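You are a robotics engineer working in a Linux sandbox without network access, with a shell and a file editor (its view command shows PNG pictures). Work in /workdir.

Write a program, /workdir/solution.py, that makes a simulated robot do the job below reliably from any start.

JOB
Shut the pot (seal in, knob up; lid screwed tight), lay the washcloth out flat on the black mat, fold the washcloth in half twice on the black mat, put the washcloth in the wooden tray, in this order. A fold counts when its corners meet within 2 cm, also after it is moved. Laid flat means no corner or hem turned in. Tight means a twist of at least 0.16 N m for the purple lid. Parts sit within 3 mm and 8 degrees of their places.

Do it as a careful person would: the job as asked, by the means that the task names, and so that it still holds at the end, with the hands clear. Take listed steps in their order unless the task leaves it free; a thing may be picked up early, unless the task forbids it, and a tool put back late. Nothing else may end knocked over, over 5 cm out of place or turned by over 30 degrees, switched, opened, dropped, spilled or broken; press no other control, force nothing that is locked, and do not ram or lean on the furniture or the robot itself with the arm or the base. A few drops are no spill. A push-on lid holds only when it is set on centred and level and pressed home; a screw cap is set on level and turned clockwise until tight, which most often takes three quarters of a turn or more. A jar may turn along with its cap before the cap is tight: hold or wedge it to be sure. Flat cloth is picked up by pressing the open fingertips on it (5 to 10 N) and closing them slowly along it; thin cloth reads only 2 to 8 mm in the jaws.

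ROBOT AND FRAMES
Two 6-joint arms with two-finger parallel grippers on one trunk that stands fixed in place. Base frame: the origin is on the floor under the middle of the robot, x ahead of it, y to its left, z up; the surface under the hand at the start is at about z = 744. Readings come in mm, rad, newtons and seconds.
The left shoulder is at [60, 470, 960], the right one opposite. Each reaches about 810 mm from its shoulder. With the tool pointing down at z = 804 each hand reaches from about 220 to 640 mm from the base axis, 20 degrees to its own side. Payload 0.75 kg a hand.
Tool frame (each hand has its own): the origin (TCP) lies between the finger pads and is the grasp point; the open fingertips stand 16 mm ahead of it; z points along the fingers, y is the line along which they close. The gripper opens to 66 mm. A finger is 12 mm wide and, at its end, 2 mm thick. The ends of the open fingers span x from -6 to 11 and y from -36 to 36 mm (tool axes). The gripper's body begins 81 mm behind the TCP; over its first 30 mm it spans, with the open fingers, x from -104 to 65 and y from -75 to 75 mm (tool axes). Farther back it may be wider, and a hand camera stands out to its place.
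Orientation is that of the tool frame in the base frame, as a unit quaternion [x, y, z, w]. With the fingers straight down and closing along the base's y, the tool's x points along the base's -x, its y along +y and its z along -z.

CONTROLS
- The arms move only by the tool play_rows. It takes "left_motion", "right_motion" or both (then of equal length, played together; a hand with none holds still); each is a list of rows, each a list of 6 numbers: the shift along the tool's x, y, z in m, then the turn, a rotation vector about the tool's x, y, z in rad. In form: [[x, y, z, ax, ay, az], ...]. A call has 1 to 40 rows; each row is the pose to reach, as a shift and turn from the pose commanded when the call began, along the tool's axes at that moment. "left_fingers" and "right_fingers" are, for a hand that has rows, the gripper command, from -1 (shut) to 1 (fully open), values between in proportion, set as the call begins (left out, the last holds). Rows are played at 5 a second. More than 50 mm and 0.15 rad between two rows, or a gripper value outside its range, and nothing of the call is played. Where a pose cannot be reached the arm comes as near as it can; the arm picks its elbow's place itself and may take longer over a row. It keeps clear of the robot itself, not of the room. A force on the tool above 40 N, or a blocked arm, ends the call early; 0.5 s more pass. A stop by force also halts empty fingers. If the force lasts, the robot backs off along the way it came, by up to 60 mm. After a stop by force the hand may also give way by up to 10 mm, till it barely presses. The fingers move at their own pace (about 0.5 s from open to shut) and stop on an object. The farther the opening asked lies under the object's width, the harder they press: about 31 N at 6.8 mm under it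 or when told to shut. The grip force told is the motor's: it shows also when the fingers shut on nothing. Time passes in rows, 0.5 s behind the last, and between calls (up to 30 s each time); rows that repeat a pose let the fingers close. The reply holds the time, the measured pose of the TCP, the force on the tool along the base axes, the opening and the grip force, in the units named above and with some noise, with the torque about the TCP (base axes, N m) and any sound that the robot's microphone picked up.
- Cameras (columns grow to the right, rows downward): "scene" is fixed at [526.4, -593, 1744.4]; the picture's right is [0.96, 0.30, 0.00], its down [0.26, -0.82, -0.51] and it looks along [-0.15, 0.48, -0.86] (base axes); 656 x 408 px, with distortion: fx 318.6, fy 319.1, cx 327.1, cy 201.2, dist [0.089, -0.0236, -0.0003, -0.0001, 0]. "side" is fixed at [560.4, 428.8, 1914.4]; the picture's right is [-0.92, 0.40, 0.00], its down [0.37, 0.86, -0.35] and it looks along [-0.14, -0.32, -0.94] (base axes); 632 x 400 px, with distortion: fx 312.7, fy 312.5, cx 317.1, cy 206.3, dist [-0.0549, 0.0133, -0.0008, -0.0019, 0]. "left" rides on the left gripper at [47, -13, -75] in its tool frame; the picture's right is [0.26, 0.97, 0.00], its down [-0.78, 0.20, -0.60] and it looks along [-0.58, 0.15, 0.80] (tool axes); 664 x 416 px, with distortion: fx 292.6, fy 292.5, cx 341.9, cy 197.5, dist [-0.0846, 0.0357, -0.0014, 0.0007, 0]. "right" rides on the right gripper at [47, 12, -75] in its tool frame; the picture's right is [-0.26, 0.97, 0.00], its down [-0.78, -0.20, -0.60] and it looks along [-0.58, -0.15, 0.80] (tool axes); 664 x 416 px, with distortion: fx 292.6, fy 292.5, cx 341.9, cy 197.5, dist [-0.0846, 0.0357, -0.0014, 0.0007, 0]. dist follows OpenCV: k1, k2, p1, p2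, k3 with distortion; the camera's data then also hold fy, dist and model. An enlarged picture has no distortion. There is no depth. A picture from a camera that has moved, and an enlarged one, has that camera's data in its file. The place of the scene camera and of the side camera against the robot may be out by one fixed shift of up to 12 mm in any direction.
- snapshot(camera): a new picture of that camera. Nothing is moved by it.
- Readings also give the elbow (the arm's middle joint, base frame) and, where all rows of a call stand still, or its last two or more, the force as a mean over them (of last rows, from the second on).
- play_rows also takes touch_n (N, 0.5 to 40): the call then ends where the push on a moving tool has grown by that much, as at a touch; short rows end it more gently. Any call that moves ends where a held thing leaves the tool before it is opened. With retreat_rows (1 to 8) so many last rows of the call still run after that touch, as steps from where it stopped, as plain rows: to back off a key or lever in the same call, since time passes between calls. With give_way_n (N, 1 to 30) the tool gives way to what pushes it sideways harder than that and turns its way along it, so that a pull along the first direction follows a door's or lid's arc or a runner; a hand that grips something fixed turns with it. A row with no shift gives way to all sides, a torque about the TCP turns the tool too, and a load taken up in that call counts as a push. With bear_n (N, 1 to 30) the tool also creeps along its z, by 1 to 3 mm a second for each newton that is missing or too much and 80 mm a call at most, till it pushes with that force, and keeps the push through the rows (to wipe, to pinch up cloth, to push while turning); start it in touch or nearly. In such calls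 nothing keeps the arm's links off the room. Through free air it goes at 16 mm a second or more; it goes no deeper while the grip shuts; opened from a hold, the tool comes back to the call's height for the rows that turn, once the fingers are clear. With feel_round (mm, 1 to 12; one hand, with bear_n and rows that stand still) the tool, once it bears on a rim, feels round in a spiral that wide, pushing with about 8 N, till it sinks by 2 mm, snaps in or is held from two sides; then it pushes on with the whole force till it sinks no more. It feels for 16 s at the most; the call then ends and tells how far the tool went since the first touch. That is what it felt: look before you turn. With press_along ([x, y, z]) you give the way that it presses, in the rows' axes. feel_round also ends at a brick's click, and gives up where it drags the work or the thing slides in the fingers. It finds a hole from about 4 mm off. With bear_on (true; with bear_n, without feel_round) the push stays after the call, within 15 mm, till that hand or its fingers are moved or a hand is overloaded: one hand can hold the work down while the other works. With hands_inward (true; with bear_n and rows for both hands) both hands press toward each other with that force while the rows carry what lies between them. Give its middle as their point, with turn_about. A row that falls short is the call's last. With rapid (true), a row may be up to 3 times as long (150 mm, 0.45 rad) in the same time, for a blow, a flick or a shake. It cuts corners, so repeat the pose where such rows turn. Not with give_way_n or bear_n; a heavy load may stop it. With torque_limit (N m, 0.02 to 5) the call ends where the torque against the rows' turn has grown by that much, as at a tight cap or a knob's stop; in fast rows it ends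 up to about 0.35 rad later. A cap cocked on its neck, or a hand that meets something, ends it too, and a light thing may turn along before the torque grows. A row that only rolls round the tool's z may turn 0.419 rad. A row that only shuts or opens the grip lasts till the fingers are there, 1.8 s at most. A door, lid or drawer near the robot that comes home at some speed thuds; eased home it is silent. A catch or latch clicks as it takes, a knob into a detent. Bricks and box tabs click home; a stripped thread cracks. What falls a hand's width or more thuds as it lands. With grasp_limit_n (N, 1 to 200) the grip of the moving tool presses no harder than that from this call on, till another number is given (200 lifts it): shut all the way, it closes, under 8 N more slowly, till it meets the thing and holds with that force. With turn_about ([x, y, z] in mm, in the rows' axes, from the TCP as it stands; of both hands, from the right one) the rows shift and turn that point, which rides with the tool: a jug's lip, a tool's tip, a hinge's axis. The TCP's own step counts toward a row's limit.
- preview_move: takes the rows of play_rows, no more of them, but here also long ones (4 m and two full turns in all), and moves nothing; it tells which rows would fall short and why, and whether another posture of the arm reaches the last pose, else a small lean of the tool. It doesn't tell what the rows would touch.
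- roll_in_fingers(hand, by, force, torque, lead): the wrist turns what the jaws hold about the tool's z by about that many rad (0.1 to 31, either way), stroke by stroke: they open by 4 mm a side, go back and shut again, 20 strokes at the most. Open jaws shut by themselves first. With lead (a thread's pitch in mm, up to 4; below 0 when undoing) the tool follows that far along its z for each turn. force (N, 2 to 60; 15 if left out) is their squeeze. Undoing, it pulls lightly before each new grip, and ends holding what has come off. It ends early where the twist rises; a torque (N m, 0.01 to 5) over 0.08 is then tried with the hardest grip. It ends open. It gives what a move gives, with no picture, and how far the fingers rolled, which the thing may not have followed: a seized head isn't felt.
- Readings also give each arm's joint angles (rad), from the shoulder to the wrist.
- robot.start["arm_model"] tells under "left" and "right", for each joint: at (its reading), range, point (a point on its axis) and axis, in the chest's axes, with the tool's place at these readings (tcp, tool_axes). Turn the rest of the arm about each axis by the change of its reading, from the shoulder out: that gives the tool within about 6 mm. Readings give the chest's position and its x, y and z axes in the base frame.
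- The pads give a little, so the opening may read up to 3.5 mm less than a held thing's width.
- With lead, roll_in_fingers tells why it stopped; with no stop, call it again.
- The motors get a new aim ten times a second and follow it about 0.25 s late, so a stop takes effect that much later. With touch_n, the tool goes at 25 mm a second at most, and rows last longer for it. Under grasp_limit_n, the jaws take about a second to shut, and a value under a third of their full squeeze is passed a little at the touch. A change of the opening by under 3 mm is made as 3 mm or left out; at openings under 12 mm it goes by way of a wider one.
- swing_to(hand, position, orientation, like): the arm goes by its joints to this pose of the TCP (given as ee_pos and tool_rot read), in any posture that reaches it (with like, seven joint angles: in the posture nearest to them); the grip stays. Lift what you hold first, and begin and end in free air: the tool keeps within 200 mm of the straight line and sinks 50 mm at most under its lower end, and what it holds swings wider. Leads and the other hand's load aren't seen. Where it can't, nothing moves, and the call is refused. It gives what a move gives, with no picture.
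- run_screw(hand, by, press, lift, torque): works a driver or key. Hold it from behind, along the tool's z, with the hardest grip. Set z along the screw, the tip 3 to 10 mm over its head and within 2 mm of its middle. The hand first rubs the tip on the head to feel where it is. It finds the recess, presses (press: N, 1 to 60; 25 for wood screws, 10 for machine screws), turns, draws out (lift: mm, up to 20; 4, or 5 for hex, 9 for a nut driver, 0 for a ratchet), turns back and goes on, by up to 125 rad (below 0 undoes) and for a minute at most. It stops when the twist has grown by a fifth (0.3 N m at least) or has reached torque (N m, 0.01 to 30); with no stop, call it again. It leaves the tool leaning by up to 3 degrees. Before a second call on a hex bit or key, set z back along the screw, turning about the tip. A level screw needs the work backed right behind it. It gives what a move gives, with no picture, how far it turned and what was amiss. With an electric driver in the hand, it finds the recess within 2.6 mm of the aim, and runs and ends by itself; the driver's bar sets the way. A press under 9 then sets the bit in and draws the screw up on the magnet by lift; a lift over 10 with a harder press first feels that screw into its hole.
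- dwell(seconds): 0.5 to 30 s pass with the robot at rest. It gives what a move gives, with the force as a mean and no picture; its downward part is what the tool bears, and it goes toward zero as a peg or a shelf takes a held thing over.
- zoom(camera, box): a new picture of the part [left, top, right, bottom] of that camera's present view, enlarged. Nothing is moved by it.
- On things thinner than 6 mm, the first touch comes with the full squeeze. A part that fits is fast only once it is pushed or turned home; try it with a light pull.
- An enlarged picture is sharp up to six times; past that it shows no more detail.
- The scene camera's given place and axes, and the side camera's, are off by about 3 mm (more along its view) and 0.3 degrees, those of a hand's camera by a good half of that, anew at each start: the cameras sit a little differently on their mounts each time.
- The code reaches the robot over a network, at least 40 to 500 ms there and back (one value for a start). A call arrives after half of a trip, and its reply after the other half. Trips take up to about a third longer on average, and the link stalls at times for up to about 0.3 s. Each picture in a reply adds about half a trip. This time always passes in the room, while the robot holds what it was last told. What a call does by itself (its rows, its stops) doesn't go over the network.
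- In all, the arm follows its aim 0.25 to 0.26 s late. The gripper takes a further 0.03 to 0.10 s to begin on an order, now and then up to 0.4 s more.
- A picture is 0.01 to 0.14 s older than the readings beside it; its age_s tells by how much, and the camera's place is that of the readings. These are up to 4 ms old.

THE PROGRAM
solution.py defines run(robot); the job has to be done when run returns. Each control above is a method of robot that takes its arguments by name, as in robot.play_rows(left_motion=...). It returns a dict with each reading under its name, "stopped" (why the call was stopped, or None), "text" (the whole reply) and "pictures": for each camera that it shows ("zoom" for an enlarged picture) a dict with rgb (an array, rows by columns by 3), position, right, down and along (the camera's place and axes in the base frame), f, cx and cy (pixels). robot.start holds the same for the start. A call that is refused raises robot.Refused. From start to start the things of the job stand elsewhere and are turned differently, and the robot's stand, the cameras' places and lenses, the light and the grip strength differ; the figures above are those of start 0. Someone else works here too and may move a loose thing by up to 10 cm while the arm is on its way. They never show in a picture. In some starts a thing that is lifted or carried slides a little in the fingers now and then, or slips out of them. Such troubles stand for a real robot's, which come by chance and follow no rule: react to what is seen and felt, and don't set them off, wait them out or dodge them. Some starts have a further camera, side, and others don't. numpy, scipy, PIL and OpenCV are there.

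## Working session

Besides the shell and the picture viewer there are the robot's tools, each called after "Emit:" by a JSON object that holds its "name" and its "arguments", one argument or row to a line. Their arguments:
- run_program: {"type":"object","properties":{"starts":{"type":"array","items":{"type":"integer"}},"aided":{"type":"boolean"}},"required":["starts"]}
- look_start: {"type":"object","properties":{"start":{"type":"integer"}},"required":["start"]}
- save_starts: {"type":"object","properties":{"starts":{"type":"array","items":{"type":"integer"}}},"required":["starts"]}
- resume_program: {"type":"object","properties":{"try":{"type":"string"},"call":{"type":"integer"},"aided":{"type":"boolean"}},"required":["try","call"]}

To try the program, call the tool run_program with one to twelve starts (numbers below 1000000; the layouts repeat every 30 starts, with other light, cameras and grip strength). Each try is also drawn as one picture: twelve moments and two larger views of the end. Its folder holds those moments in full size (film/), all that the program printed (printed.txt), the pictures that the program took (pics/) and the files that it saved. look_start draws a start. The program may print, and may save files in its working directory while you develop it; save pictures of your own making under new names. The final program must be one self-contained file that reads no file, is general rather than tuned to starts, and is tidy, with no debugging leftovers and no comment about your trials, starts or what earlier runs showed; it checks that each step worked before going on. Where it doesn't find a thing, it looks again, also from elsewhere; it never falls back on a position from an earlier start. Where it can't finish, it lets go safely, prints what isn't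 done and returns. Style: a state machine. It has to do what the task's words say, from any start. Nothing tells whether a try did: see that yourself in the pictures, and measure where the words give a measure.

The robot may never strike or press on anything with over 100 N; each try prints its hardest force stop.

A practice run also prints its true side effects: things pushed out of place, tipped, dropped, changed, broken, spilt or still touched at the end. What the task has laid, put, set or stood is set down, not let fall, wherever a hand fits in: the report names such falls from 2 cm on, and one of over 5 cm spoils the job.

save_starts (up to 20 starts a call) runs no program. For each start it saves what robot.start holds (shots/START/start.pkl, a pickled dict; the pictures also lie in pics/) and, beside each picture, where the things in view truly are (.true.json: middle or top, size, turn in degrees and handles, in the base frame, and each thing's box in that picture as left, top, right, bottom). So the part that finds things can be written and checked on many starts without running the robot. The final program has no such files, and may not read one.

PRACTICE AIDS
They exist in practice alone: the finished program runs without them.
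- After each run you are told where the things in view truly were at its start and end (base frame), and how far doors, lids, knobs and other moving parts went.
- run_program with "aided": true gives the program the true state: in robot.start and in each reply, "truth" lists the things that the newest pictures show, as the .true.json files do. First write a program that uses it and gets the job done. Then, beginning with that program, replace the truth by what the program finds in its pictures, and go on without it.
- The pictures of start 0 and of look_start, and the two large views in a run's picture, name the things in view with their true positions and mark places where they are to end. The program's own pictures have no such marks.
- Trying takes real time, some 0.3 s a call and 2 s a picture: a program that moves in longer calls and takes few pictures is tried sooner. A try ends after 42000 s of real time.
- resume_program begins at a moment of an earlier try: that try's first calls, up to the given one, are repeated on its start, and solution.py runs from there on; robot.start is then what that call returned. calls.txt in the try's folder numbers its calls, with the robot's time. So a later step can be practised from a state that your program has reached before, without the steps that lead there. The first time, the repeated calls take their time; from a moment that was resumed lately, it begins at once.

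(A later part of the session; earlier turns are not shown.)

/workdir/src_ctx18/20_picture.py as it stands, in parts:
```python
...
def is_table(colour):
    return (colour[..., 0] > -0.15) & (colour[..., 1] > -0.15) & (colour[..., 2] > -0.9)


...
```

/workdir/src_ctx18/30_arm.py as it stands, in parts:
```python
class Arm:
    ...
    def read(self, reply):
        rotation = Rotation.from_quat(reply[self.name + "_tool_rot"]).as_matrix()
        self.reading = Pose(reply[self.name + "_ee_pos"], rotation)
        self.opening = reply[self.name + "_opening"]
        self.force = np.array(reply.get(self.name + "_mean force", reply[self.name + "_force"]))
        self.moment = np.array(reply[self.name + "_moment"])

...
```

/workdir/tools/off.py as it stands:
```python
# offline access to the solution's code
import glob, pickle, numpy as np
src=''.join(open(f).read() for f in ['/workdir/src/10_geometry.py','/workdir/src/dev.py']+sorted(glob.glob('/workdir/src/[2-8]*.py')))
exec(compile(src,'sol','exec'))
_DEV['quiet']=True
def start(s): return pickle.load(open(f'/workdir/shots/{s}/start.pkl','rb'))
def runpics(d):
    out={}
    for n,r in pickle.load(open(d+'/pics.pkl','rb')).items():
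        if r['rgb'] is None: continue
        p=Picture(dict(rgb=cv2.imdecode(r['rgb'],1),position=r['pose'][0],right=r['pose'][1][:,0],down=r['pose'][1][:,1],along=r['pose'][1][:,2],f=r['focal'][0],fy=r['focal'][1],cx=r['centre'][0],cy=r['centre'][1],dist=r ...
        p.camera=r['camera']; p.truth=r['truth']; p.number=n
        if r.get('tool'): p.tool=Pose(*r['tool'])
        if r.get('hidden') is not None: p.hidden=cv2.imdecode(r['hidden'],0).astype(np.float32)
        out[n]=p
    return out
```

View /workdir/viz/a.png

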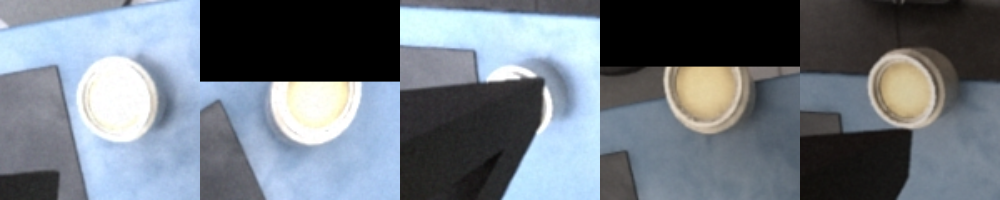

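```bash
cd /workdir && cat src/30_arm.py src/40_survey.py
```

```text
class Arm:
    """One arm: its geometry, its calibration and the play that friction gives its joints."""

    PLAY = np.array([1.2, 10.5, 6.5, 0.8, 3.2, 2.4]) / 1000
    STIFFNESS = np.array([72, 265, 227, 47, 78, 12]) * 1000.0
    # Joint offsets, sag, shoulder shift, link lengths, and the camera mount's turn and shift.
    SPREAD = np.r_[0.02, 0.015, 0.015, 0.06, 0.06, 0.08, [0.008] * 3, 10, 10, 5, 2.5, 2.5, [0.005] * 3, [1.5] * 3]
    STRETCH = 575.0
    BODY = np.array([[x, y, z] for x, y in ((-104, -35), (-104, 35), (65, -40), (65, 40), (0, -75), (0, 75))
                     for z in (-81, -140)], float)

    def __init__(self, name, start):
        model = start["arm_model"][name]
        points = np.array(model["point"], float)
        self.name = name
        self.side = 1.0 if name == LEFT else -1.0
        self.shoulder = np.array(start["chest position"]) + points[1]
        self.upper, self.fore = length(points[3] - points[1]), length(points[5] - points[3])
        self.hand = length(model["tcp"] - points[5])
        self.calibration = np.zeros(len(self.SPREAD))
        self.lag = np.zeros(6)
        self.strain = np.zeros(6)
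        self.fingers = None
        self.walls = np.full(2, np.inf)
        self.read(start)
        self.mount = self.reading.inverse() @ Picture(start["pictures"][name]).pose

    def read(self, reply):
        rotation = Rotation.from_quat(reply[self.name + "_tool_rot"]).as_matrix()
        self.reading = Pose(reply[self.name + "_ee_pos"], rotation)
        self.opening = reply[self.name + "_opening"]
        self.force = np.array(reply.get(self.name + "_mean force", reply[self.name + "_force"]))
        self.moment = np.array(reply[self.name + "_moment"])

    @property
    def pose(self):
        return self.true_pose(self.reading)

    def wrist(self, pose):
        return pose.p - self.hand * pose.R[:, 2]

    def joints(self, pose):
        """The six joint axes, and a point on each, with the tool at this pose."""
        wrist = self.wrist(pose)
        span = wrist - self.shoulder
        pitch = unit([-span[1], span[0], 0.0])
        distance = min(length(span), self.upper + self.fore - 1)
        bend = np.arccos((self.upper ** 2 + distance ** 2 - self.fore ** 2) / (2 * self.upper * distance))
        elbow = self.shoulder + self.upper * turn(-bend * pitch) @ unit(span)
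        forearm = unit(wrist - elbow)
        axes = np.array([UP, pitch, pitch, forearm, unit(np.cross(forearm, pose.R[:, 2])), pose.R[:, 2]])
        return axes, np.array([self.shoulder, self.shoulder, elbow, wrist, wrist, wrist])

    def jacobian(self, pose):
        axes, points = self.joints(pose)
        return np.hstack([axes, np.cross(axes, pose.p - points)]).T

    def true_pose(self, reading, calibration=None, joints=None):
        x = self.calibration if calibration is None else calibration
        axes, points = joints or self.joints(reading)
        load = (points[3] + reading.p) / 2
        levers = (np.cross(load - points, -UP) * axes).sum(axis=1) / 400
        angles = x[:6] + np.array([0, x[6], x[7], x[8], x[8], 0]) * levers
        p, R = reading.p, reading.R
        for axis, point, angle in zip(axes[::-1], points[::-1], angles[::-1]):
            joint = turn(axis * angle)
            p, R = point + joint @ (p - point), joint @ R
        return Pose(p + x[9:12] + x[12] * unit(points[2] - points[1]) + x[13] * axes[3], R)

    def reading_for(self, pose, rounds=3):
        reading = pose
        for _ in range(rounds):
            reading = reading @ self.true_pose(reading).inverse() @ pose
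        return reading

    def true_mount(self, calibration=None):
        x = self.calibration if calibration is None else calibration
        return self.mount.twisted(x[14:20])

    def place_picture(self, picture):
        """Gives a picture from this hand its calibrated pose."""
        if not hasattr(picture, "reading"):
            picture.reading = picture.pose @ self.mount.inverse()
        picture.tool = self.true_pose(picture.reading)
        picture.pose = picture.tool @ self.true_mount()

    def calibrate(self, pictures, mat, reaches):
        """Fits the calibration to the mat's edges; returns how many edge points agree."""
        joints = [self.joints(picture.reading) for picture in pictures]
        for reach in reaches:
            matches = [mat.match_edge(picture, reach) for picture in pictures]

            def misses(x):
                mount = self.true_mount(x)
                return np.concatenate([match.misses(self.true_pose(match.picture.reading, x, j) @ mount)
                                       for match, j in zip(matches, joints)])

            self.calibration = robust_fit(misses, self.SPREAD, self.calibration, max(1.5, reach / 8), rounds=3)
            for picture in pictures:
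                self.place_picture(picture)
        errors = np.abs(misses(self.calibration))
        log("calibrate", self.name, len(errors), (errors < 1.5).sum(), np.median(errors).round(2), np.degrees(self.calibration[:9]), self.calibration[9:14], np.degrees(self.calibration[14:17]), self.calibration[17:])  # DEV
        return int((errors < 1.5).sum())

    def reaches(self, pose, stretch=STRETCH):
        body = pose.p + self.BODY @ pose.R.T
        if (length(self.wrist(pose) - self.shoulder) > stretch + 40
                or (body[:, :2] > self.walls - 8).any() or body[:, 2].min() < MAT_Z + 15):
            return False
        reading = self.reading_for(pose, 1)
        axes, points = self.joints(reading)
        span = points[3] - self.shoulder
        roll = np.arccos(np.clip(axes[4] @ reading.R[:, 1], -1, 1))
        bend = np.arccos(axes[3] @ axes[5])
        return (length(span) < stretch and length(span[:2]) > 120
                and points[2, 2] - self.shoulder[2] > 0.185 * self.upper
                and 0.3 < bend < 2.05 and roll < 2.8 and axes[4] @ axes[1] > 0.3)

    def balls(self):
        """Centres and radii of balls that fill the arm as it stands."""
        pose = self.pose
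        points = self.joints(pose)[1]
        chain = [(points[1], 70), (points[2], 65), (points[3], 60), (pose.p - 120 * pose.R[:, 2], 105),
                 (pose.p - 45 * pose.R[:, 2], 55), (pose.tip, 8 + self.opening / 2)]
        return [(a + (b - a) * t, r + (s - r) * t)
                for (a, r), (b, s) in zip(chain, chain[1:]) for t in np.linspace(0, 1, 8)]

    def azimuth(self, point):
        return bearing(np.asarray(point)[:2] - self.shoulder[:2])

    def roll(self, pose):
        """The hand's yaw, were it not leaning, from the arm's own heading."""
        upright = turn(tilt_of(pose.R) * unit(np.cross(pose.R[:, 2], -UP))) @ pose.R
        return wrap(bearing(-upright[:, 0]) - self.azimuth(pose.p))

    def pushing(self, pose, force):
        """The pose to aim at for the soft joints to push with this force at the fingertips of pose."""
        jacobian = self.jacobian(pose)
        torques = jacobian.T @ np.r_[np.cross(pose.tip - pose.p, force), force]
        return pose.twisted(jacobian @ (torques / self.STIFFNESS))

    @property
    def aim(self):
        """Where the hand would be if it touched nothing."""
        return self.true_pose(self.reading.twisted(self.strain))

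    @property
    def command(self):
        """What the motors were last told, as a reading."""
        free = self.reading.twisted(self.strain)
        return free.twisted(self.jacobian(free) @ self.lag)

    def rows(self, poses):
        """Rows that lead through these poses, with each joint's play taken up, and the play that is left."""
        previous, command = self.reading.twisted(self.strain), self.command
        lag, rows = self.lag, [np.zeros(6)]
        for pose in poses:
            reading = self.reading_for(pose)
            jacobian = self.jacobian(reading)
            change = np.linalg.lstsq(jacobian, previous.twist_to(reading), rcond=None)[0]
            lag = np.clip(lag + change * self.PLAY / 0.0006, -self.PLAY, self.PLAY)
            row = command.inverse() @ reading.twisted(jacobian @ lag)
            spin = rotation_vector(row.R)
            spin += 2 * np.pi * unit(spin) * np.round((rows[-1][3:] - spin) @ unit(spin) / (2 * np.pi))
            step = np.r_[row.p / 1000, spin] - rows[-1]
            rows.append(rows[-1] + step / max(1, length(step[:3]) / 0.049, length(step[3:]) / 0.147))
            previous = reading
        return np.round(rows[1:], 5).tolist(), lag


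class Rig:
    """The robot: calibrated moves and pictures."""

    def __init__(self, robot):
        self.robot = robot
        self.left, self.right = Arm(LEFT, robot.start), Arm(RIGHT, robot.start)
        self.arms = (self.left, self.right)
        self.first = {name: Picture(data) for name, data in robot.start["pictures"].items()}
        self.fixed = {name: picture.pose for name, picture in self.first.items() if name not in (LEFT, RIGHT)}
        self.reply = robot.start

    def other(self, arm):
        return self.right if arm is self.left else self.left

    def call(self, control, **arguments):
        try:
            self.reply = getattr(self.robot, control)(**arguments)
        except self.robot.Refused as refusal:
            raise Trouble(f"{control} was refused: {refusal}") from refusal
        note_reply(control, arguments, self.reply)  # DEV
        if LEFT + "_ee_pos" in self.reply:
            for arm in self.arms:
                arm.read(self.reply)
        return self.reply

    def play(self, paths, openings=None, touching=False, **options):
        """Plays a pose a row for each arm in paths; returns why it stopped early, if it did."""
        count = max(len(path) for path in paths.values())
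        for first in range(0, count, 40):
            arguments, lags, ends = dict(options), {}, {}
            for arm, path in paths.items():
                poses = (path + path[-1:] * (count - len(path)))[first:first + 40]
                arguments[arm.name + "_motion"], lags[arm] = arm.rows(poses)
                ends[arm] = arm.reading_for(poses[-1])
                if openings and arm in openings:
                    arguments[arm.name + "_fingers"] = float(np.clip(2 * openings[arm] / FULL_OPENING - 1, -1, 1))
            reply = self.call("play_rows", **arguments)
            stopped = reply["stopped"] or next((key for key in reply if "out of reach" in key), None)
            for arm in paths:
                note_lag(arm, lags[arm], ends[arm], paths[arm], touching or stopped)  # DEV
                if not stopped:
                    arm.lag, arm.strain = lags[arm], touching * arm.reading.twist_to(ends[arm])
                elif "row's line" in stopped:
                    arm.lag = lags[arm]
                else:
                    arm.lag, arm.strain = np.zeros(6), np.zeros(6)
            if stopped:
                return stopped
        return None

    def move(self, goals, speed=170.0, rest=0, **options):
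        """Leads each arm in straight legs through its goal or list of goals, all in step."""
        legs = {arm: [arm.aim] + (goal if isinstance(goal, list) else [goal]) for arm, goal in goals.items()}
        count = max(len(stops) for stops in legs.values())
        paths = {arm: [] for arm in goals}
        for k in range(1, count):
            starts = {arm: stops[min(k - 1, len(stops) - 1)] for arm, stops in legs.items()}
            twists = {arm: starts[arm].twist_to(stops[min(k, len(stops) - 1)]) for arm, stops in legs.items()}
            rows = max(max(length(t[3:]) / (speed / 5), length(t[:3]) / 0.12) for t in twists.values())
            rows = max(1, int(np.ceil(rows)))
            for arm in goals:
                paths[arm] += [starts[arm].twisted(twists[arm] * i / rows) for i in range(1, rows + 1)]
        return self.play({arm: path + path[-1:] * rest for arm, path in paths.items()}, **options)

    def settle(self, arm, pose, tolerance=1.2, **options):
        """Moves the hand to pose and corrects what it falls short by."""
        for _ in range(3):
            stopped = self.move({arm: pose}, rest=2, **options)
            log("   settle", arm.pose.twist_to(pose)[3:], np.degrees(arm.pose.twist_to(pose)[:3]))  # DEV
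            if stopped or length(arm.pose.p - pose.p) < tolerance:
                break
        return stopped

    def press(self, arm, pose, force):
        """Presses down on what the hand meets at pose, till about that force is read."""
        asked = 0.4 * force
        for _ in range(6):
            stopped = self.move({arm: arm.pushing(pose, -asked * UP)}, speed=40, rest=2, touching=True)
            log("   press", asked, arm.force, pose.twist_to(arm.pose)[3:])  # DEV
            if stopped or force - arm.force[2] < 2.0:
                break
            asked += 0.55 * (force - arm.force[2])
        return stopped

    def ease(self, arms):
        """Takes the push off without moving the hands."""
        motions = {}
        for arm in arms:
            row = arm.command.inverse() @ arm.reading
            whole = np.r_[row.p / 1000, rotation_vector(row.R)]
            motions[arm.name + "_motion"] = [(whole * share).tolist() for share in (0.25, 0.5, 0.75, 1.0)]
            arm.lag, arm.strain = np.zeros(6), np.zeros(6)
        self.call("play_rows", **motions)

    def shut(self, arms, force=200, rows=3):
        """Shuts the fingers where they stand."""
        aims = {arm: arm.reading.twisted(arm.strain) for arm in arms}
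        self.still(arms, rows, {arm: 0 for arm in arms}, grasp_limit_n=force)
        for arm in arms:
            arm.strain = arm.reading.twist_to(aims[arm])

    def still(self, arms, rows=1, openings=None, **options):
        """Rows that stand still, to work the fingers or to bear on something."""
        for arm in arms:
            options[arm.name + "_motion"] = [[0.0] * 6] * rows
            if openings and arm in openings:
                options[arm.name + "_fingers"] = float(np.clip(2 * openings[arm] / FULL_OPENING - 1, -1, 1))
        return self.call("play_rows", **options)["stopped"]

    def look(self, camera, box=None):
        """A picture, enlarged if a box is given, with its calibrated pose."""
        if box is None:
            data = self.call("snapshot", camera=camera)["pictures"][camera]
        else:
            data = self.call("zoom", camera=camera, box=[int(round(v)) for v in box])["pictures"]["zoom"]
        picture = Picture(data, self.first[camera].table_colour)
        if camera in self.fixed:
            picture.pose = self.fixed[camera]
        else:
            getattr(self, camera).place_picture(picture)
        self.mark_hidden(camera, picture)
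        note_picture(camera, picture)  # DEV
        return picture

    def mark_hidden(self, camera, picture):
        """Marks the pixels in which the robot itself shows."""
        picture.hidden = np.zeros(picture.rgb.shape[:2], np.float32)
        for arm in self.arms:
            if arm.name != camera:
                for centre, radius in arm.balls():
                    depth = (centre - picture.pose.p) @ picture.pose.R[:, 2]
                    if depth > radius:
                        pixel = picture.project(centre).astype(int).tolist()
                        cv2.circle(picture.hidden, pixel, int(picture.focal[0] * radius / depth), 1.0, -1)
            elif arm.fingers is not None and arm.opening > FULL_OPENING / 2:
                pixels = np.indices(picture.size).T
                whole = self.first[camera].project(picture.pose.p + picture.rays(pixels), picture.pose)
                picture.hidden = np.fmax(picture.hidden, picture.sample(whole, arm.fingers))

    def look_at(self, camera, points):
        """The part of a camera's view that holds these points, enlarged."""
        first = self.first[camera]
        if camera in self.fixed:
            pose = self.fixed[camera]
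        else:
            pose = getattr(self, camera).pose @ getattr(self, camera).true_mount()
        pixels = np.clip(first.project(points, pose), 0, first.size)
        low, high = pixels.min(axis=0), pixels.max(axis=0)
        if (high - low).min() < 12:
            return self.look(camera)
        return self.look(camera, np.r_[low, high])


def within_reach(arm, pose):
    """The pose, drawn in towards the shoulder as far as it needs to be."""
    for _ in range(40):
        if length(arm.wrist(arm.reading_for(pose, 1)) - arm.shoulder) < arm.STRETCH - 5:
            break
        pose = pose.shifted(-10 * at_height(heading(arm.azimuth(pose.p)), 0.0))
    return pose


def lifted(arm, z):
    """The hand's pose, raised to z if it is lower."""
    here = arm.pose
    return within_reach(arm, Pose(at_height(here.p, max(here.p[2], z)), here.R))


def halfway(arm, first, second):
    """Halfway from one pose to the other, turning the way that the wrist can."""
    middle = (first.p + second.p) / 2
    yaw = arm.azimuth(middle) + (arm.roll(first) + arm.roll(second)) / 2
    lean = unit(first.R[:, 2] + second.R[:, 2])
    return Pose(middle, tool_axes(yaw, np.arccos(-lean[2]), bearing(lean)))


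def aim_pose(arm, eye, target):
    """The camera stands at eye and sees target between the open fingers."""
    sight = unit([0, 0, FINGER_TIP] - arm.mount.p)
    side = unit(np.cross(sight, np.cross([0, 1, 0], sight)))
    line = unit(target - eye)
    axes = tool_axes(bearing(line), np.arccos(-line[2])) @ np.array([np.cross(side, sight), side, sight])
    return Pose(eye - axes @ arm.mount.p, axes)


def watch_pose(arm, target, distance=540.0):
    """The camera sees target from this distance, from as steeply above as it can, just short of the fingertips."""
    target = at_height(target, MAT_Z)
    beyond = target + at_height(0.13 * distance * heading(arm.azimuth(target)), 0.0)
    for slant in np.arange(0.2, 1.3, 0.04):
        pose = aim_pose(arm, target - distance * tool_axes(arm.azimuth(target), slant)[:, 2], beyond)
        if arm.reaches(pose, arm.STRETCH - 15):
            break
    return pose


def rest_pose(arm):
    return Pose(arm.shoulder + [230, -arm.side * 30, 60], tool_axes(-arm.side * 0.15))


def park(rig, arms=None):
    """Up first, then back beside the shoulder, where no view of the table is blocked."""
    rig.move({arm: [lifted(arm, 880), halfway(arm, lifted(arm, 880), rest_pose(arm)), rest_pose(arm)]
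              for arm in arms or rig.arms}, speed=200)


# Places from the mat's middle (y to the arm's own side), height, yaw and tilt in degrees.
SURVEY_VIEWS = ((-200, 330, 990, -50, -15), (-200, 150, 1010, -25, -10), (-230, 150, 900, 10, 15),
                (-60, 160, 890, -50, 30), (20, 230, 960, -115, 20), (-120, 260, 930, -80, 0))


def finger_mask(pictures):
    """Pixels that are dark in all of a hand's pictures."""
    light = np.sort([picture.colour[..., 2] for picture in pictures], axis=0)[-2]
    return cv2.dilate((light < -0.85).astype(np.uint8), disc(5)).astype(np.float32)


def calibrate_arms(rig, mat):
    pictures = {arm: [] for arm in rig.arms}
    for x, y, z, yaw, tilt in SURVEY_VIEWS:
        goals = {}
        for arm in rig.arms:
            place = at_height(mat.place([x, arm.side * y]), z)
            axes = tool_axes(arm.side * np.radians(yaw), np.radians(tilt), arm.azimuth(place))
            goals[arm] = within_reach(arm, Pose(place, axes))
        rig.move(goals, speed=200, rest=2)
        for arm in rig.arms:
            pictures[arm].append(rig.look(arm.name))
    for arm in rig.arms:
        arm.fingers = finger_mask(pictures[arm])
    return all([arm.calibrate(pictures[arm], mat, (60, 40, 20, 10, 5)) > 150 for arm in rig.arms])
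```

```bash
cd /workdir && for s in 4 7 10 13 15 18 19 20 21 22; do G='measure\|knob rise\|spot\|lid rise' W=70 ./lg 168_start$s | sed 's/^\[[0-9]* [0-9]*s\] //; s/measure //; s/\[[^]]*\]//' | tr '\n' ';' | cut -c1-520; echo; done
```

```text
== runs/168_start4/;spot pot ;pot  0.64 0.99;spot seal ;seal  0.86 0.99;seal  0.36 0.36;pot  0.59 1.0;pot  0.65 1.0;knob rise 1.7;pot  0.65 1.0;spot lid ;lid  0.8 1.0;lid  0.62 0.99;pot  0.55 1.0;lid rise -0.12;capped pot  0.8 0.99;capped pot  0.76 0.96;   stopped: stopped in row 27 (left hand): the torque grew b;capped pot  0.78 0.98;

== runs/168_start7/;spot pot ;pot  0.64 1.0;spot seal ;seal  0.84 0.27;spot seal ;seal  0.16 0.32;spot seal None;pot  0.64 1.0;spot seal None;spot seal ;seal  0.83 0.94;seal  0.29 0.17;pot  0.58 1.0;pot  0.62 0.98;knob rise -0.16;pot  0.61 1.0;spot lid None;spot lid ;lid  0.79 1.0;lid  0.66 1.0;pot  0.57 1.0;lid rise 0.44;capped pot  0.83 0.95;   stopped: stopped in row 40 (left hand): the force on the;capped pot  0.8 0.9;   stopped: stopped in row 32 (left hand): the torque grew ;capped pot  0.83 1.0;

== runs/168_start10/;spot pot ;pot  0.69 1.0;spot seal ;seal  0.87 1.0;seal  0.39 0.41;pot  0.63 1.0;pot  0.64 1.0;knob rise 4.05;pot  0.6 1.0;knob rise 2.75;pot  0.56 1.0;spot lid ;lid  0.75 0.9;lid  0.7 1.0;pot  0.6 1.0;lid rise -0.15;capped pot  0.77 1.0;capped pot  0.76 1.0;   stopped: stopped in row 37 (left hand): the torque grew ;capped pot  0.76 1.0;   stopped: stopped in row 7 (left hand): the force on the ;

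== runs/168_start13/;spot pot ;pot  0.6 1.0;spot seal ;seal  0.84 1.0;seal  0.5 0.51;pot  0.54 1.0;pot  0.6 1.0;   stopped: stopped in row 4 (left hand): the force on the to;knob rise 3.71;pot  0.59 1.0;knob rise 2.92;pot  0.58 1.0;spot lid ;lid  0.79 1.0;lid  0.69 0.99;pot  0.53 1.0;lid rise 0.22;capped pot  0.77 0.91;capped pot  0.78 0.97;   stopped: stopped in row 29 (left hand): the torque grew b;capped pot  0.78 0.9;

== runs/168_start15/;spot pot ;pot  0.63 1.0;spot seal ;seal  0.84 1.0;seal  0.42 0.34;pot  0.6 1.0;pot  0.64 1.0;knob rise 1.07;pot  0.63 1.0;spot lid ;lid  0.84 1.0;lid  0.7 0.98;pot  0.56 1.0;lid rise -0.49;capped pot  0.82 0.93;capped pot  0.81 0.99;   stopped: stopped in row 40 (left hand): the torque grew b;capped pot  0.81 0.97;

== runs/168_start18/;spot pot ;pot  0.58 1.0;spot seal ;seal  0.81 1.0;seal  0.36 0.35;pot  0.63 1.0;pot  0.6 1.0;knob rise 3.84;pot  0.58 1.0;knob rise 1.85;pot  0.54 1.0;spot lid ;lid  0.8 1.0;lid  0.64 0.98;pot  0.56 1.0;lid rise 2.25;capped pot  0.77 1.0;capped pot  0.81 1.0;   stopped: stopped in row 28 (left hand): the torque grew ;capped pot  0.77 0.94;   stopped: stopped in row 23 (left hand): the held thing l;

== runs/168_start19/;spot pot ;pot  0.71 1.0;spot seal ;seal  0.87 0.9;seal  0.44 0.43;pot  0.64 1.0;pot  0.59 1.0;knob rise 1.68;pot  0.62 1.0;spot lid ;lid  0.1 0.0;spot lid ;lid  0.82 1.0;lid  0.6 1.0;pot  0.65 1.0;lid rise -0.64;capped pot  0.73 0.95;capped pot  0.77 0.95;   stopped: stopped in row 34 (left hand): the torque grew b;capped pot  0.75 0.95;

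== runs/168_start20/;spot pot ;pot  0.66 1.0;spot seal ;seal  0.85 1.0;seal  0.43 0.46;pot  0.59 1.0;pot  0.52 1.0;knob rise 1.03;pot  0.58 1.0;spot lid ;lid  0.83 1.0;lid  0.64 1.0;pot  0.56 1.0;lid rise 0.09;capped pot  0.75 1.0;capped pot  0.76 0.93;   stopped: stopped in row 32 (left hand): the torque grew b;capped pot  0.74 1.0;

== runs/168_start21/;spot pot ;pot  0.58 1.0;spot seal ;seal  0.83 1.0;seal  0.42 0.35;pot  0.56 1.0;pot  0.53 1.0;knob rise 1.92;pot  0.57 1.0;spot lid ;lid  0.81 1.0;lid  0.68 0.98;pot  0.56 1.0;lid rise 0.57;capped pot  0.78 0.9;capped pot  0.76 0.9;   stopped: stopped in row 28 (left hand): the torque grew b;capped pot  0.76 0.89;   stopped: stopped in row 8 (left hand): the force on the ;

== runs/168_start22/;spot pot ;pot  0.63 1.0;spot seal ;seal  0.76 1.0;seal  0.35 0.39;pot  0.61 1.0;pot  0.57 1.0;knob rise 1.1;pot  0.6 1.0;spot lid ;lid  0.06 0.0;spot lid ;lid  0.8 1.0;lid  0.63 1.0;pot  0.57 1.0;lid rise 0.48;capped pot  0.72 0.99;capped pot  0.74 0.93;   stopped: stopped in row 31 (left hand): the torque grew b;capped pot  0.77 0.97;   stopped: stopped in row 4 (right hand): the held thing l;
```

```bash
cd /workdir && cat > /tmp/a.py <<'E'
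exec(open("/workdir/tools/off.py").read())
# exposure of zooms vs. whole pictures, and true seal heights
for s in (4,7,10,13,15,16,18,19,20,21,22,25):
    P=runpics(f'/workdir/runs/168_start{s}')
    out=[]
    for n in sorted(P):
        p=P[n]
        if 21<n<34 and p.camera=='left':
            m=is_table(p.colour)
            out.append('%d%s L%.2f sat%.2f mean%d'%(n,'z' if p.focal[0]>400 else '',np.median(p.colour[m][:,2]) if m.any() else 9,(p.rgb.max(2)>=254).mean(),p.rgb.mean()))
    print(s,'tab %.2f'%p.table_colour[2],' | '.join(out[:4]))
E
python3 /tmp/a.py; for s in 10 13 18 4 21 7; do grep -h "T seal\|T  pot\|knob rise\|  press " runs/168_start$s/log.txt | sed -n '1,40p' | grep -A12 -m1 -B3 "knob rise" | grep "T seal\|knob" | cut -c1-110 | tr '\n' ' '; echo; done
```

```text
4 tab 5.13 22 L-0.02 sat0.00 mean94 | 24z L-0.31 sat0.00 mean82 | 27z L-0.47 sat0.00 mean73 | 32z L-0.43 sat0.00 mean72
7 tab 5.06 22 L0.03 sat0.01 mean97 | 24z L-0.27 sat0.00 mean82 | 27z L-0.56 sat0.00 mean56 | 29 L-0.05 sat0.00 mean89
10 tab 4.78 22 L0.05 sat0.00 mean82 | 24z L-0.23 sat0.00 mean79 | 27z L-0.59 sat0.00 mean61 | 32z L-0.43 sat0.00 mean58
13 tab 4.84 22 L0.08 sat0.01 mean99 | 24z L-0.22 sat0.00 mean91 | 27z L-0.47 sat0.00 mean73 | 33z L0.01 sat0.00 mean98
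15 tab 4.91 22 L0.07 sat0.00 mean91 | 24z L-0.25 sat0.00 mean75 | 27z L-0.56 sat0.00 mean58 | 32z L-0.12 sat0.00 mean83
16 tab 5.13 22 L0.04 sat0.04 mean113 | 24 L0.06 sat0.02 mean103 | 26 L0.24 sat0.05 mean122 | 28 L-0.03 sat0.01 mean106
18 tab 4.71 22 L0.18 sat0.00 mean81 | 24z L-0.13 sat0.00 mean72 | 27z L-0.40 sat0.00 mean71 | 32z L-0.35 sat0.00 mean54
19 tab 4.81 22 L-0.01 sat0.00 mean81 | 24z L-0.37 sat0.00 mean72 | 27z L-0.57 sat0.00 mean70 | 32z L-0.33 sat0.00 mean62
20 tab 5.01 22 L-0.01 sat0.00 mean78 | 24z L-0.24 sat0.00 mean69 | 27z L-0.48 sat0.00 mean60 | 32z L-0.42 sat0.00 mean61
21 tab 5.03 22 L0.02 sat0.00 mean87 | 24z L-0.38 sat0.00 mean73 | 27z L-0.52 sat0.00 mean74 | 32z L-0.32 sat0.00 mean61
22 tab 5.10 22 L0.13 sat0.00 mean92 | 24z L-0.24 sat0.00 mean80 | 27z L-0.53 sat0.00 mean70 | 32z L-0.28 sat0.00 mean68
25 tab 4.86 22 L0.06 sat0.00 mean78 | 24 L0.07 sat0.00 mean70 | 26 L0.19 sat0.00 mean77 | 28 L-0.05 sat0.00 mean71
[47 72s] knob rise 4.05 [54 82s]   T seal [439.0, 289.0, 792.0] yaw 122.0 tilt 0 [786.0, 798.0] [56 85s]   T seal [439.0, 289.0, 792.0] yaw 122.0 tilt 0 [786.0, 798.0] [60 92s] knob rise 2.75 [63 96s]   T seal [439.0, 289.0, 792.0] yaw 122.0 tilt 0 [786.0, 798.0] [81 126s]   T seal [439.0, 289.0, 792.0] yaw 122.0 tilt 0 [786.0, 798.0] 
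[46 56s]   T seal [355.0, 430.0, 792.0] yaw -118.0 tilt 0 [786.0, 799.0] [49 60s] knob rise 3.71 [56 68s]   T seal [356.0, 430.0, 792.0] yaw -119.0 tilt 0 [786.0, 798.0] [58 70s]   T seal [356.0, 430.0, 792.0] yaw -119.0 tilt 0 [786.0, 798.0] [61 75s] knob rise 2.92 [64 79s]   T seal [356.0, 430.0, 792.0] yaw -119.0 tilt 0 [786.0, 798.0] [82 104s]   T seal [356.0, 429.0, 792.0] yaw -118.0 tilt 0 [786.0, 798.0] 
[42 55s]   T seal [393.0, 373.0, 796.0] yaw -20.0 tilt 1 [789.0, 802.0] [47 62s] knob rise 3.84 [54 71s]   T seal [393.0, 373.0, 792.0] yaw -19.0 tilt 0 [786.0, 798.0] [56 74s]   T seal [393.0, 373.0, 792.0] yaw -19.0 tilt 0 [786.0, 798.0] [60 80s] knob rise 1.85 [63 84s]   T seal [393.0, 373.0, 792.0] yaw -19.0 tilt 0 [786.0, 798.0] [81 112s]   T seal [396.0, 371.0, 792.0] yaw -19.0 tilt 0 [786.0, 798.0] 
[53 76s] knob rise 1.7 [56 80s]   T seal [427.0, 304.0, 792.0] yaw -178.0 tilt 0 [786.0, 798.0] [75 112s]   T seal [427.0, 305.0, 792.0] yaw -178.0 tilt 0 [786.0, 798.0] [87 141s]   T seal [424.0, 304.0, 792.0] yaw 177.0 tilt 0 [786.0, 798.0] 
[51 62s] knob rise 1.92 [54 66s]   T seal [405.0, 276.0, 792.0] yaw -155.0 tilt 0 [786.0, 798.0] [75 95s]   T seal [406.0, 276.0, 792.0] yaw -155.0 tilt 0 [786.0, 798.0] [86 119s]   T seal [405.0, 276.0, 792.0] yaw -156.0 tilt 0 [786.0, 798.0] 
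[80 112s] knob rise -0.16 [83 116s]   T seal [422.0, 301.0, 792.0] yaw -129.0 tilt 0 [786.0, 798.0] [103 144s]   T seal [422.0, 303.0, 792.0] yaw -129.0 tilt 0 [786.0, 798.0] 
```

```bash
cd /workdir && grep -H "fold_twice" runs/16[28]*/ck.idx | cut -c1-70; python3 tools/spread.py 168 | cut -c1-220 | head -60; nproc
```

```text
runs/162_start0/ck.idx:('129_fold_twice', 224.4, [298.6, 163.0, 1148.7
runs/162_start1/ck.idx:('210_fold_twice', 393.7, [298.0, 122.3, 1147.0
runs/162_start12/ck.idx:('244_fold_twice', 430.0, [307.3, 129.7, 1147.
runs/162_start14/ck.idx:('152_fold_twice', 255.5, [288.5, 139.4, 1159.
runs/162_start2/ck.idx:('183_fold_twice', 331.0, [288.4, 139.9, 1159.5
runs/162_start24/ck.idx:('179_fold_twice', 298.4, [308.4, 173.3, 1163.
runs/162_start3/ck.idx:('110_fold_twice', 166.7, [334.5, 132.2, 1138.3
runs/168_start10/ck.idx:('243_fold_twice', 493.6, [296.4, 122.7, 1144.
runs/168_start13/ck.idx:('182_fold_twice', 290.9, [290.2, 140.4, 1157.
runs/168_start15/ck.idx:('214_fold_twice', 445.6, [295.3, 138.4, 1157.
runs/168_start21/ck.idx:('248_fold_twice', 425.1, [280.4, 130.7, 1142.
runs/168_start21/ck.idx:('434_fold_twice', 740.5, [286.1, 128.9, 1145.
runs/168_start4/ck.idx:('378_fold_twice', 743.0, [299.5, 117.7, 1147.3
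runs/168_start7/ck.idx:('245_fold_twice', 411.9, [298.8, 116.5, 1144.6
start10 @125 L 292.0 true 287 59,149,242,288 r:e1/1.7 l:e19/3.1 => @162 0.8 gaps [ 3 13  5  2]
start10 @183 R 354.0 true 348 46,224,267,350 l:e3/1.7 r:e1/3.6 => @220 0.99 gaps [5 7 1 2]
start10 @281 R 308.0 true 289 35,56,287,296 l:e124/3.1 r:e91/2.0 => @317 0.49 gaps [5 1 3 2]
start10 @330 R 362.0 true 356 74,192,307,360 l:e10/7.0 r:e3/2.2 => @366 0.94 gaps [ 4 19  2  3]
start13 @123 L 298.0 true 288 75,167,243,293 r:e1/5.9 l:e1/3.4 => @159 0.99 gaps [1 1 2 3]
start15 @116 L 356.0 true 353 75,200,300,356 r:e21/1.9 l:e5/1.5 => @153 0.93 gaps [1 2 2 3]
start18 @125 L 296.0 true 287 69,163,237,289 r:e0/1.7 l:e1/3.4 => @161 0.98 gaps [1 1 5 9]
start18 @224 L 344.0 true 351 34,228,262,352 r:e2/2.7 l:e4/2.2 => @260 0.98 gaps [0 2 4 8]
start18 @309 L 362.0 true 357 43,200,300,365 r:e3/1.7 l:e2/1.9 => @346 0.98 gaps [4 2 1 6]
start19 @120 L 352.0 true 342 60,186,287,349 r:e5/7.1 l:e1/1.9 => @157 1.0 gaps [2 0 9 1]
start19 @235 L 344.0 true 341 78,168,293,342 r:e3/5.5 l:e12/2.3 => @272 0.69 gaps [ 2  6 25  0]
start19 @285 L 356.0 true 350 65,199,290,354 r:e2/1.9 stretch no second corner trails
start19 @342 R 364.0 true 371 37,215,270,371 l:e2/1.9 stretch no second corner trails
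start19 @399 L 348.0 true 351 54,198,268,352 r:e0/1.9 stretch the cloth is out of reach
start20 @117 L 296.0 true 285 70,165,233,288 r:e1/5.5 l:e1/4.1 => @154 0.97 gaps [1 1 0 2]
start20 @203 R 368.0 true 363 54,202,289,364 l:e1/0.0 l:e1/0.0 l:e2/0.0 stretch the fingers closed on nothing
start20 @257 L 336.0 true 325 78,155,282,331 r:e1/0.0 r:e1/1.8 l:e2/1.7 => @301 0.99 gaps [ 7  3 11  6]
start20 @371 R 342.0 true 342 69,180,306,344 stretch from close by the cloth does not look as it did
start20 @403 R 346.0 true 354 41,202,275,356 l:e4/1.8 r:e3/1.7 => @440 0.95 gaps [0 3 0 2]
start21 @120 L 318.0 true 306 80,184,248,310 r:e17/2.0 l:e1/1.4 => @156 0.83 gaps [0 5 2 1]
start21 @188 L 346.0 true 339 50,195,292,343 r:e4/1.7 l:e2/1.4 => @225 0.99 gaps [1 1 3 2]
start21 @375 L 340.0 true 336 60,162,301,341 r:e3/4.8 l:e3/2.4 => @411 1.0 gaps [2 1 1 3]
start22 @118 L 308.0 true 311 76,194,249,315 r:e3/1.8 l:e1/1.4 => @154 0.94 gaps [2 1 1 9]
start22 @318 R 362.0 true 366 62,205,290,370 l:e2/1.6 r:e9/1.4 => @355 0.97 gaps [11  1  8  2]
start4 @170 R 326.0 true 328 72,187,280,335 l:e4/1.8 r:e3/0.9 => @206 0.82 gaps [1 1 3 2]
start4 @262 R 322.0 true 319 79,155,270,320 l:e4/2.4 r:e3/2.4 => @298 0.9 gaps [2 1 2 2]
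start7 @177 R 334.0 true 334 68,189,278,340 l:e2/0.0 l:e4/1.8 r:e1/2.5 => @222 1.0 gaps [2 1 1 1]
2
```

```bash
cd /workdir && python3 tools/lays.py 168 | cut -c1-200 | head -90; diff src_ctx18/75_cloth.py src/75_cloth.py | head -120
```

```text
start10  220 str o 0.99 top 9.0  own 0123 z [1 7 6 1] sides [290 291 294 290] seen [294 299 292 296] gaps [5 7 1 2] mid [500   2] turn 4.13
start10  366 str o 0.94 top 14.0 own 0123 z [ 1 11  4  1] sides [273 283 296 288] seen [277 311 290 293] gaps [ 4 19  2  3] mid [482  10] turn 1.5
start13  159 str o 0.99 top 8.0  own 2301 z [6 2 4 1] sides [297 293 295 293] seen [297 286 298 292] gaps [1 1 2 3] mid [490   4] turn -1.04
start15  153 str o 0.93 top 29.0 own 0123 z [ 5 13 21  1] sides [288 267 282 296] seen [294 264 266 295] gaps [1 2 2 3] mid [480  15] turn -0.3
start15  172 jud o 1.0  top 17.0 own 1032 z [ 1  1 17  1] sides [296 278 280 293] seen [293 289 282 294] gaps [4 4 5 1] mid [459  -2] turn -0.92
start15  191 jud o 1.0  top 11.0 own 0123 z [ 1 11  6  1] sides [282 286 295 291] seen [291 295 293 295] gaps [3 6 2 4] mid [488   8] turn 3.48
start18  161 str o 0.98 top 14.0 own 2301 z [ 1  4 14  9] sides [299 284 286 294] seen [293 276 285 289] gaps [1 1 5 9] mid [475  -2] turn -0.6
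start18  260 str o 0.98 top 16.0 own 2301 z [14  1 16 12] sides [270 276 287 288] seen [270 278 286 286] gaps [0 2 4 8] mid [468   7] turn 1.04
start18  346 str o 0.98 top 18.0 own 2103 z [ 1  1  1 18] sides [278 289 286 278] seen [278 293 294 269] gaps [4 2 1 6] mid [473  14] turn 2.19
start19  157 str o 1.0  top 14.0 own 3012 z [1 6 7 4] sides [297 290 298 294] seen [292 292 297 289] gaps [2 0 9 1] mid [480  -3] turn -3.65
start19  176 jud o 0.98 top 13.0 own 3012 z [ 1 11  3  4] sides [278 289 298 296] seen [278 288 295 289] gaps [1 3 1 1] mid [486   4] turn 0.0
start19  203 jud o 0.91 top 29.0 own 0321 z [ 1 15 29  1] sides [242 273 258 293] seen [262 290 261 292] gaps [4 2 2 2] mid [475  -2] turn 1.17
start19  222 jud o 0.97 top 16.0 own 3012 z [ 1 16 13  3] sides [283 270 282 289] seen [289 282 285 291] gaps [7 1 7 2] mid [469  -2] turn 0.0
start20  154 str o 0.97 top 15.0 own 2301 z [6 1 6 5] sides [298 291 275 292] seen [295 284 276 288] gaps [1 1 0 2] mid [473 -12] turn -5.97
start20  301 str o 0.99 top 10.0 own 3012 z [ 1  5  1 10] sides [293 285 282 286] seen [294 296 295 287] gaps [ 7  3 11  6] mid [475   6] turn -1.53
start20  320 jud o 1.0  top 8.0  own 3012 z [1 5 1 4] sides [292 284 286 291] seen [294 296 297 294] gaps [ 5  7 11  2] mid [482   3] turn 0.0
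start20  339 jud o 0.96 top 18.0 own 0321 z [ 1 18  1 10] sides [284 256 282 289] seen [289 266 280 299] gaps [ 5  4  6 10] mid [463   7] turn 2.89
start20  358 jud o 0.97 top 14.0 own 3012 z [ 1 13  1  6] sides [288 281 294 288] seen [283 277 297 286] gaps [6 2 3 2] mid [474   5] turn 2.03
start20  440 str o 0.95 top 15.0 own 0123 z [3 4 1 1] sides [271 269 289 292] seen [266 276 292 288] gaps [0 3 0 2] mid [466  14] turn 4.98
start21  225 str o 0.99 top 12.0 own 2301 z [1 1 8 4] sides [297 291 295 290] seen [295 298 295 292] gaps [1 1 3 2] mid [480  -4] turn -1.23
start21  411 str o 1.0  top 9.0  own 3012 z [1 1 9 4] sides [297 295 294 295] seen [299 298 294 297] gaps [2 1 1 3] mid [490   2] turn 0.0
start22  154 str o 0.94 top 27.0 own 2301 z [ 1  1 18 10] sides [298 268 277 291] seen [294 274 255 296] gaps [2 1 1 9] mid [468  -5] turn 0.0
start22  173 jud o 0.97 top 16.0 own 3210 z [4 2 7 8] sides [293 268 296 295] seen [284 268 291 293] gaps [1 0 3 1] mid [476  -4] turn 1.69
start22  192 jud o 0.97 top 14.0 own 2301 z [ 5 12  3  3] sides [291 268 296 293] seen [288 276 284 295] gaps [1 5 1 5] mid [470  -9] turn -1.56
start22  211 jud o 0.99 top 19.0 own 3210 z [ 1 14 19  1] sides [290 273 275 290] seen [283 294 281 289] gaps [1 4 8 3] mid [477  -1] turn -0.4
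start22  259 jud o 0.95 top 17.0 own 2301 z [ 1 12  8  1] sides [281 266 294 289] seen [282 279 286 296] gaps [6 0 1 9] mid [460  -6] turn -4.5
start22  278 jud o 0.98 top 24.0 own 3210 z [ 1  8 24  8] sides [289 269 276 290] seen [296 290 276 294] gaps [11  2  7  1] mid [472  -3] turn -5.41
start22  305 jud o 0.99 top 16.0 own 3210 z [ 1  7 16  9] sides [292 280 290 287] seen [288 295 288 290] gaps [ 6  2 10  1] mid [474  -4] turn -4.03
start22  355 str o 0.97 top 14.0 own 1230 z [ 1  2 13  1] sides [268 293 290 293] seen [278 297 293 284] gaps [11  1  8  2] mid [475  10] turn 2.0
start22  374 jud o 0.97 top 20.0 own 2103 z [ 1 18 14  1] sides [280 264 288 296] seen [270 281 281 296] gaps [1 9 5 5] mid [466  -2] turn 3.47
start4   225 jud o 0.97 top 25.0 own 2103 z [ 1  1  3 25] sides [292 291 262 275] seen [296 288 288 259] gaps [ 3 10  3  3] mid [510  12] turn 0.33
start4   298 str o 0.9  top 15.0 own 1230 z [10  1  3  8] sides [267 286 264 289] seen [272 283 277 290] gaps [2 1 2 2] mid [490   2] turn 3.79
start4   317 jud o 0.89 top 19.0 own 2103 z [ 1 15 19 18] sides [245 279 232 287] seen [267 292 253 294] gaps [8 3 1 3] mid [498   4] turn -0.47
start4   336 jud o 0.97 top 12.0 own 1230 z [8 4 1 4] sides [290 281 295 287] seen [286 279 296 294] gaps [4 0 1 2] mid [494  -1] turn 2.95
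start4   355 jud o 0.99 top 10.0 own 0123 z [ 4 10  5  1] sides [292 293 295 290] seen [295 295 295 288] gaps [1 0 2 3] mid [503  -5] turn -1.22
start7   222 str o 1.0  top 5.0  own 1230 z [1 3 1 1] sides [294 289 295 292] seen [291 289 300 295] gaps [2 1 1 1] mid [498   8] turn 4.97
5a6,7
>     # The upper half is laid a little beyond the lower: that lifts the fold, so that a finger gets under it.
>     OVERLAP = np.array([9.0, -1.0])
89,90c91,92
<     def take_tip(self, hand, corner, way):
<         """Scoops a corner by as little as will hold, since a deep scoop may double its tip over."""
---
>     def take_corner(self, hand, corner, way, legs):
>         """Scoops a corner across the first of these hems that lies straight, since a scooped tip may stay turned in."""
92c94,99
<             return hand.plan_scoop(corner.tip, self.floor(corner), (way,), Hand.FULL_DEPTH if self.misses else Hand.TIP_DEPTH)
---
>             for spot in [corner.beside(leg) for leg in legs if corner.hems[leg] > 30] + [corner.tip]:
>                 depth = Hand.SCOOP_DEPTH + 3 * self.misses
>                 pinch = hand.plan_scoop(spot, self.floor(spot), (way,), depth)
>                 if pinch is not None:
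>                     return pinch
>             return None
162c169
<         self.tail = self.take_tip(self.helper, ends[0], self.lead.arm.side)
---
>         self.tail = self.take_corner(self.helper, ends[0], self.lead.arm.side, np.argsort(ends[0].hems)[::-1])
184d190
<         corner = self.take_tip(self.lead, corner, -side)
185a192
>         corner = self.take_corner(self.lead, corner, -side, [leg])
190c197
<     def take_hem(self):
---
>     def take_hem(self, turn_over):
205c212,213
<         nearness = 0.02 if whole and max(self.sheet.far_left.gap, self.sheet.far_right.gap) < 8 else -0.02
---
>         far_hem_fine = whole and max(self.sheet.far_left.gap, self.sheet.far_right.gap) < 8
>         nearness = 0.02 if far_hem_fine and not turn_over else -0.02
208c216
<                  if 235 < length(a.place - b.place) < CLOTH_SIDE + 20 and a.place[1] > b.place[1] - 20]
---
>                  if 235 < length(a.place - b.place) < CLOTH_SIDE + 20 and a.place[1] > b.place[1] - 80]
249c257
<         return self.sheet.measures(CLOTH_SIDE / 2, CLOTH_SIDE, 12, 10, 12) and abs(self.sheet.turn) < 0.3
---
>         return self.sheet.measures(CLOTH_SIDE / 2, CLOTH_SIDE, 18, 10, 12) and abs(self.sheet.turn) < 0.3
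277c285
<         self.take({hand: Spot(spot.place + F['bias'] * self.NEARER, spot.inward) for hand, spot in spots.items()},
---
>         self.take({hand: Spot(spot.place + 2.5 * self.NEARER, spot.inward) for hand, spot in spots.items()},
282c290
<         rel(self.rig, "fold1"); shots(self.rig, "fold1", self.sheet.places)  # DEV
---
>         rel(self.rig, "fold1")  # DEV
286,290c294,296
<     def fold_twice(self):
<         """Lets the strip hang by its left end, trails its tail over the mat, and brings that end back on top of it.
< 
<         The strip is turned a little on the way, so that the new fold comes to face the tray."""
<         hands, far, near = self.hands, self.left, self.right
---
>     def take_end(self):
>         """Takes the strip's left end by both corners; returns where its open corner lay."""
>         far, near, z = self.left, self.right, CLOTH_Z + CLOTH_THICKNESS
295,296c301,309
<             spot = corner.beside(corner.leg_along(self.RIGHTWARDS), F['sa'] + 6 * self.misses)
<             return hand.plan_scoop(spot, 0.0, (1,), F['sd'] + 2 * self.misses, F['sl'], F['sp'])
---
>             spot = corner.beside(corner.leg_along(self.RIGHTWARDS), 16 + 6 * self.misses)
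>             return hand.plan_scoop(spot, 0.0, (1,), 16 + 2 * self.misses, 1.3)
> 
>         open_corner = self.look_closely({far: self.sheet.far_left}, plan, z)[far].place
>         self.rig.move({far.arm: within_reach(far.arm, far.arm.pose.shifted(np.array([35, 45, 20])))})
>         closed_corner = self.take({near: self.sheet.near_left}, plan, z)[near].place
>         span = open_corner - closed_corner
>         self.hands.slip_under(far, near, Rectangle(closed_corner, bearing(span)), length(span))
>         return Rectangle(open_corner, bearing(span))
297a311,315
>     def fold_twice(self):
>         """Lets the strip hang by its left end, trails its tail over the mat, and brings that end back on top of it.
> 
>         The strip is turned a little on the way, so that the new fold comes to face the tray."""
>         hands, far, near = self.hands, self.left, self.right
299,303c317
<         corners = self.look_closely({far: self.sheet.far_left}, plan, CLOTH_Z + CLOTH_THICKNESS)
<         corners.update(self.take({near: self.sheet.near_left}, plan, CLOTH_Z + CLOTH_THICKNESS))
<         span = corners[far].place - corners[near].place
<         start = Rectangle(corners[far].place, bearing(span))
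<         hands.slip_under(far, near, Rectangle(corners[near].place, start.yaw), length(span))
---
>         start = self.take_end()
305c319
<         first = {hand: hand.stance for hand in corners}
---
>         first = {hand: hand.stance for hand in hands.both}
307c321
<         def at(end, back, z, lean=0.45):
---
>         def at(end, back, z, lean=0.45, out=0.0):
309c323
<             sag = {far: 0.0, near: F['dz'] * np.clip((z - 60) / 100, 0, 1)}
---
>             rises = {far: 0.0, near: np.interp(z, [13, 60, 160], [5, 0, -12])}
311c325
<             return {hand: stance(end.place(start.local(held[:2]) - [0, back]), z + sag[hand],
---
>             return {hand: stance(end.place(start.local(held[:2]) + [out, -back]), z + rises[hand],
314,316c328,330
<         middle = np.maximum(self.mat.centre - [105, 105], [400, -20])
<         tail = Rectangle(Rectangle(middle, F['phi']).place([CLOTH_SIDE / 4, CLOTH_SIDE / 4]), F['phi'])
<         hands.carry([at(start, 30, 130), at(tail, -F['D'], 305)], 130, rest=5)
---
>         folded = Rectangle(np.maximum(self.mat.centre - 105, [400, -20]), 0.25)
>         tail = Rectangle(folded.place([CLOTH_SIDE / 4, CLOTH_SIDE / 4]), folded.yaw)
>         hands.carry([at(start, 30, 130), at(tail, -105, 305)], 130, rest=5)
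318,319c332,333
<         hands.carry([at(tail, 10 - F['D'], 272), at(tail, 80 - F['D'], 228), at(tail, F['turn'], F['zt'])], 110, rest=2)
<         hands.carry([at(tail, 130, 138), at(tail, 85, 108)], 100, rest=2)
---
>         hands.carry([at(tail, -95, 272), at(tail, -25, 228), at(tail, 150, 160)], 110, rest=2)
>         hands.carry([at(tail, 130, 138), at(tail, 85, 108, out=10)], 100, rest=2)
320a335,336
>         tail = self.find_tail(tail)
```

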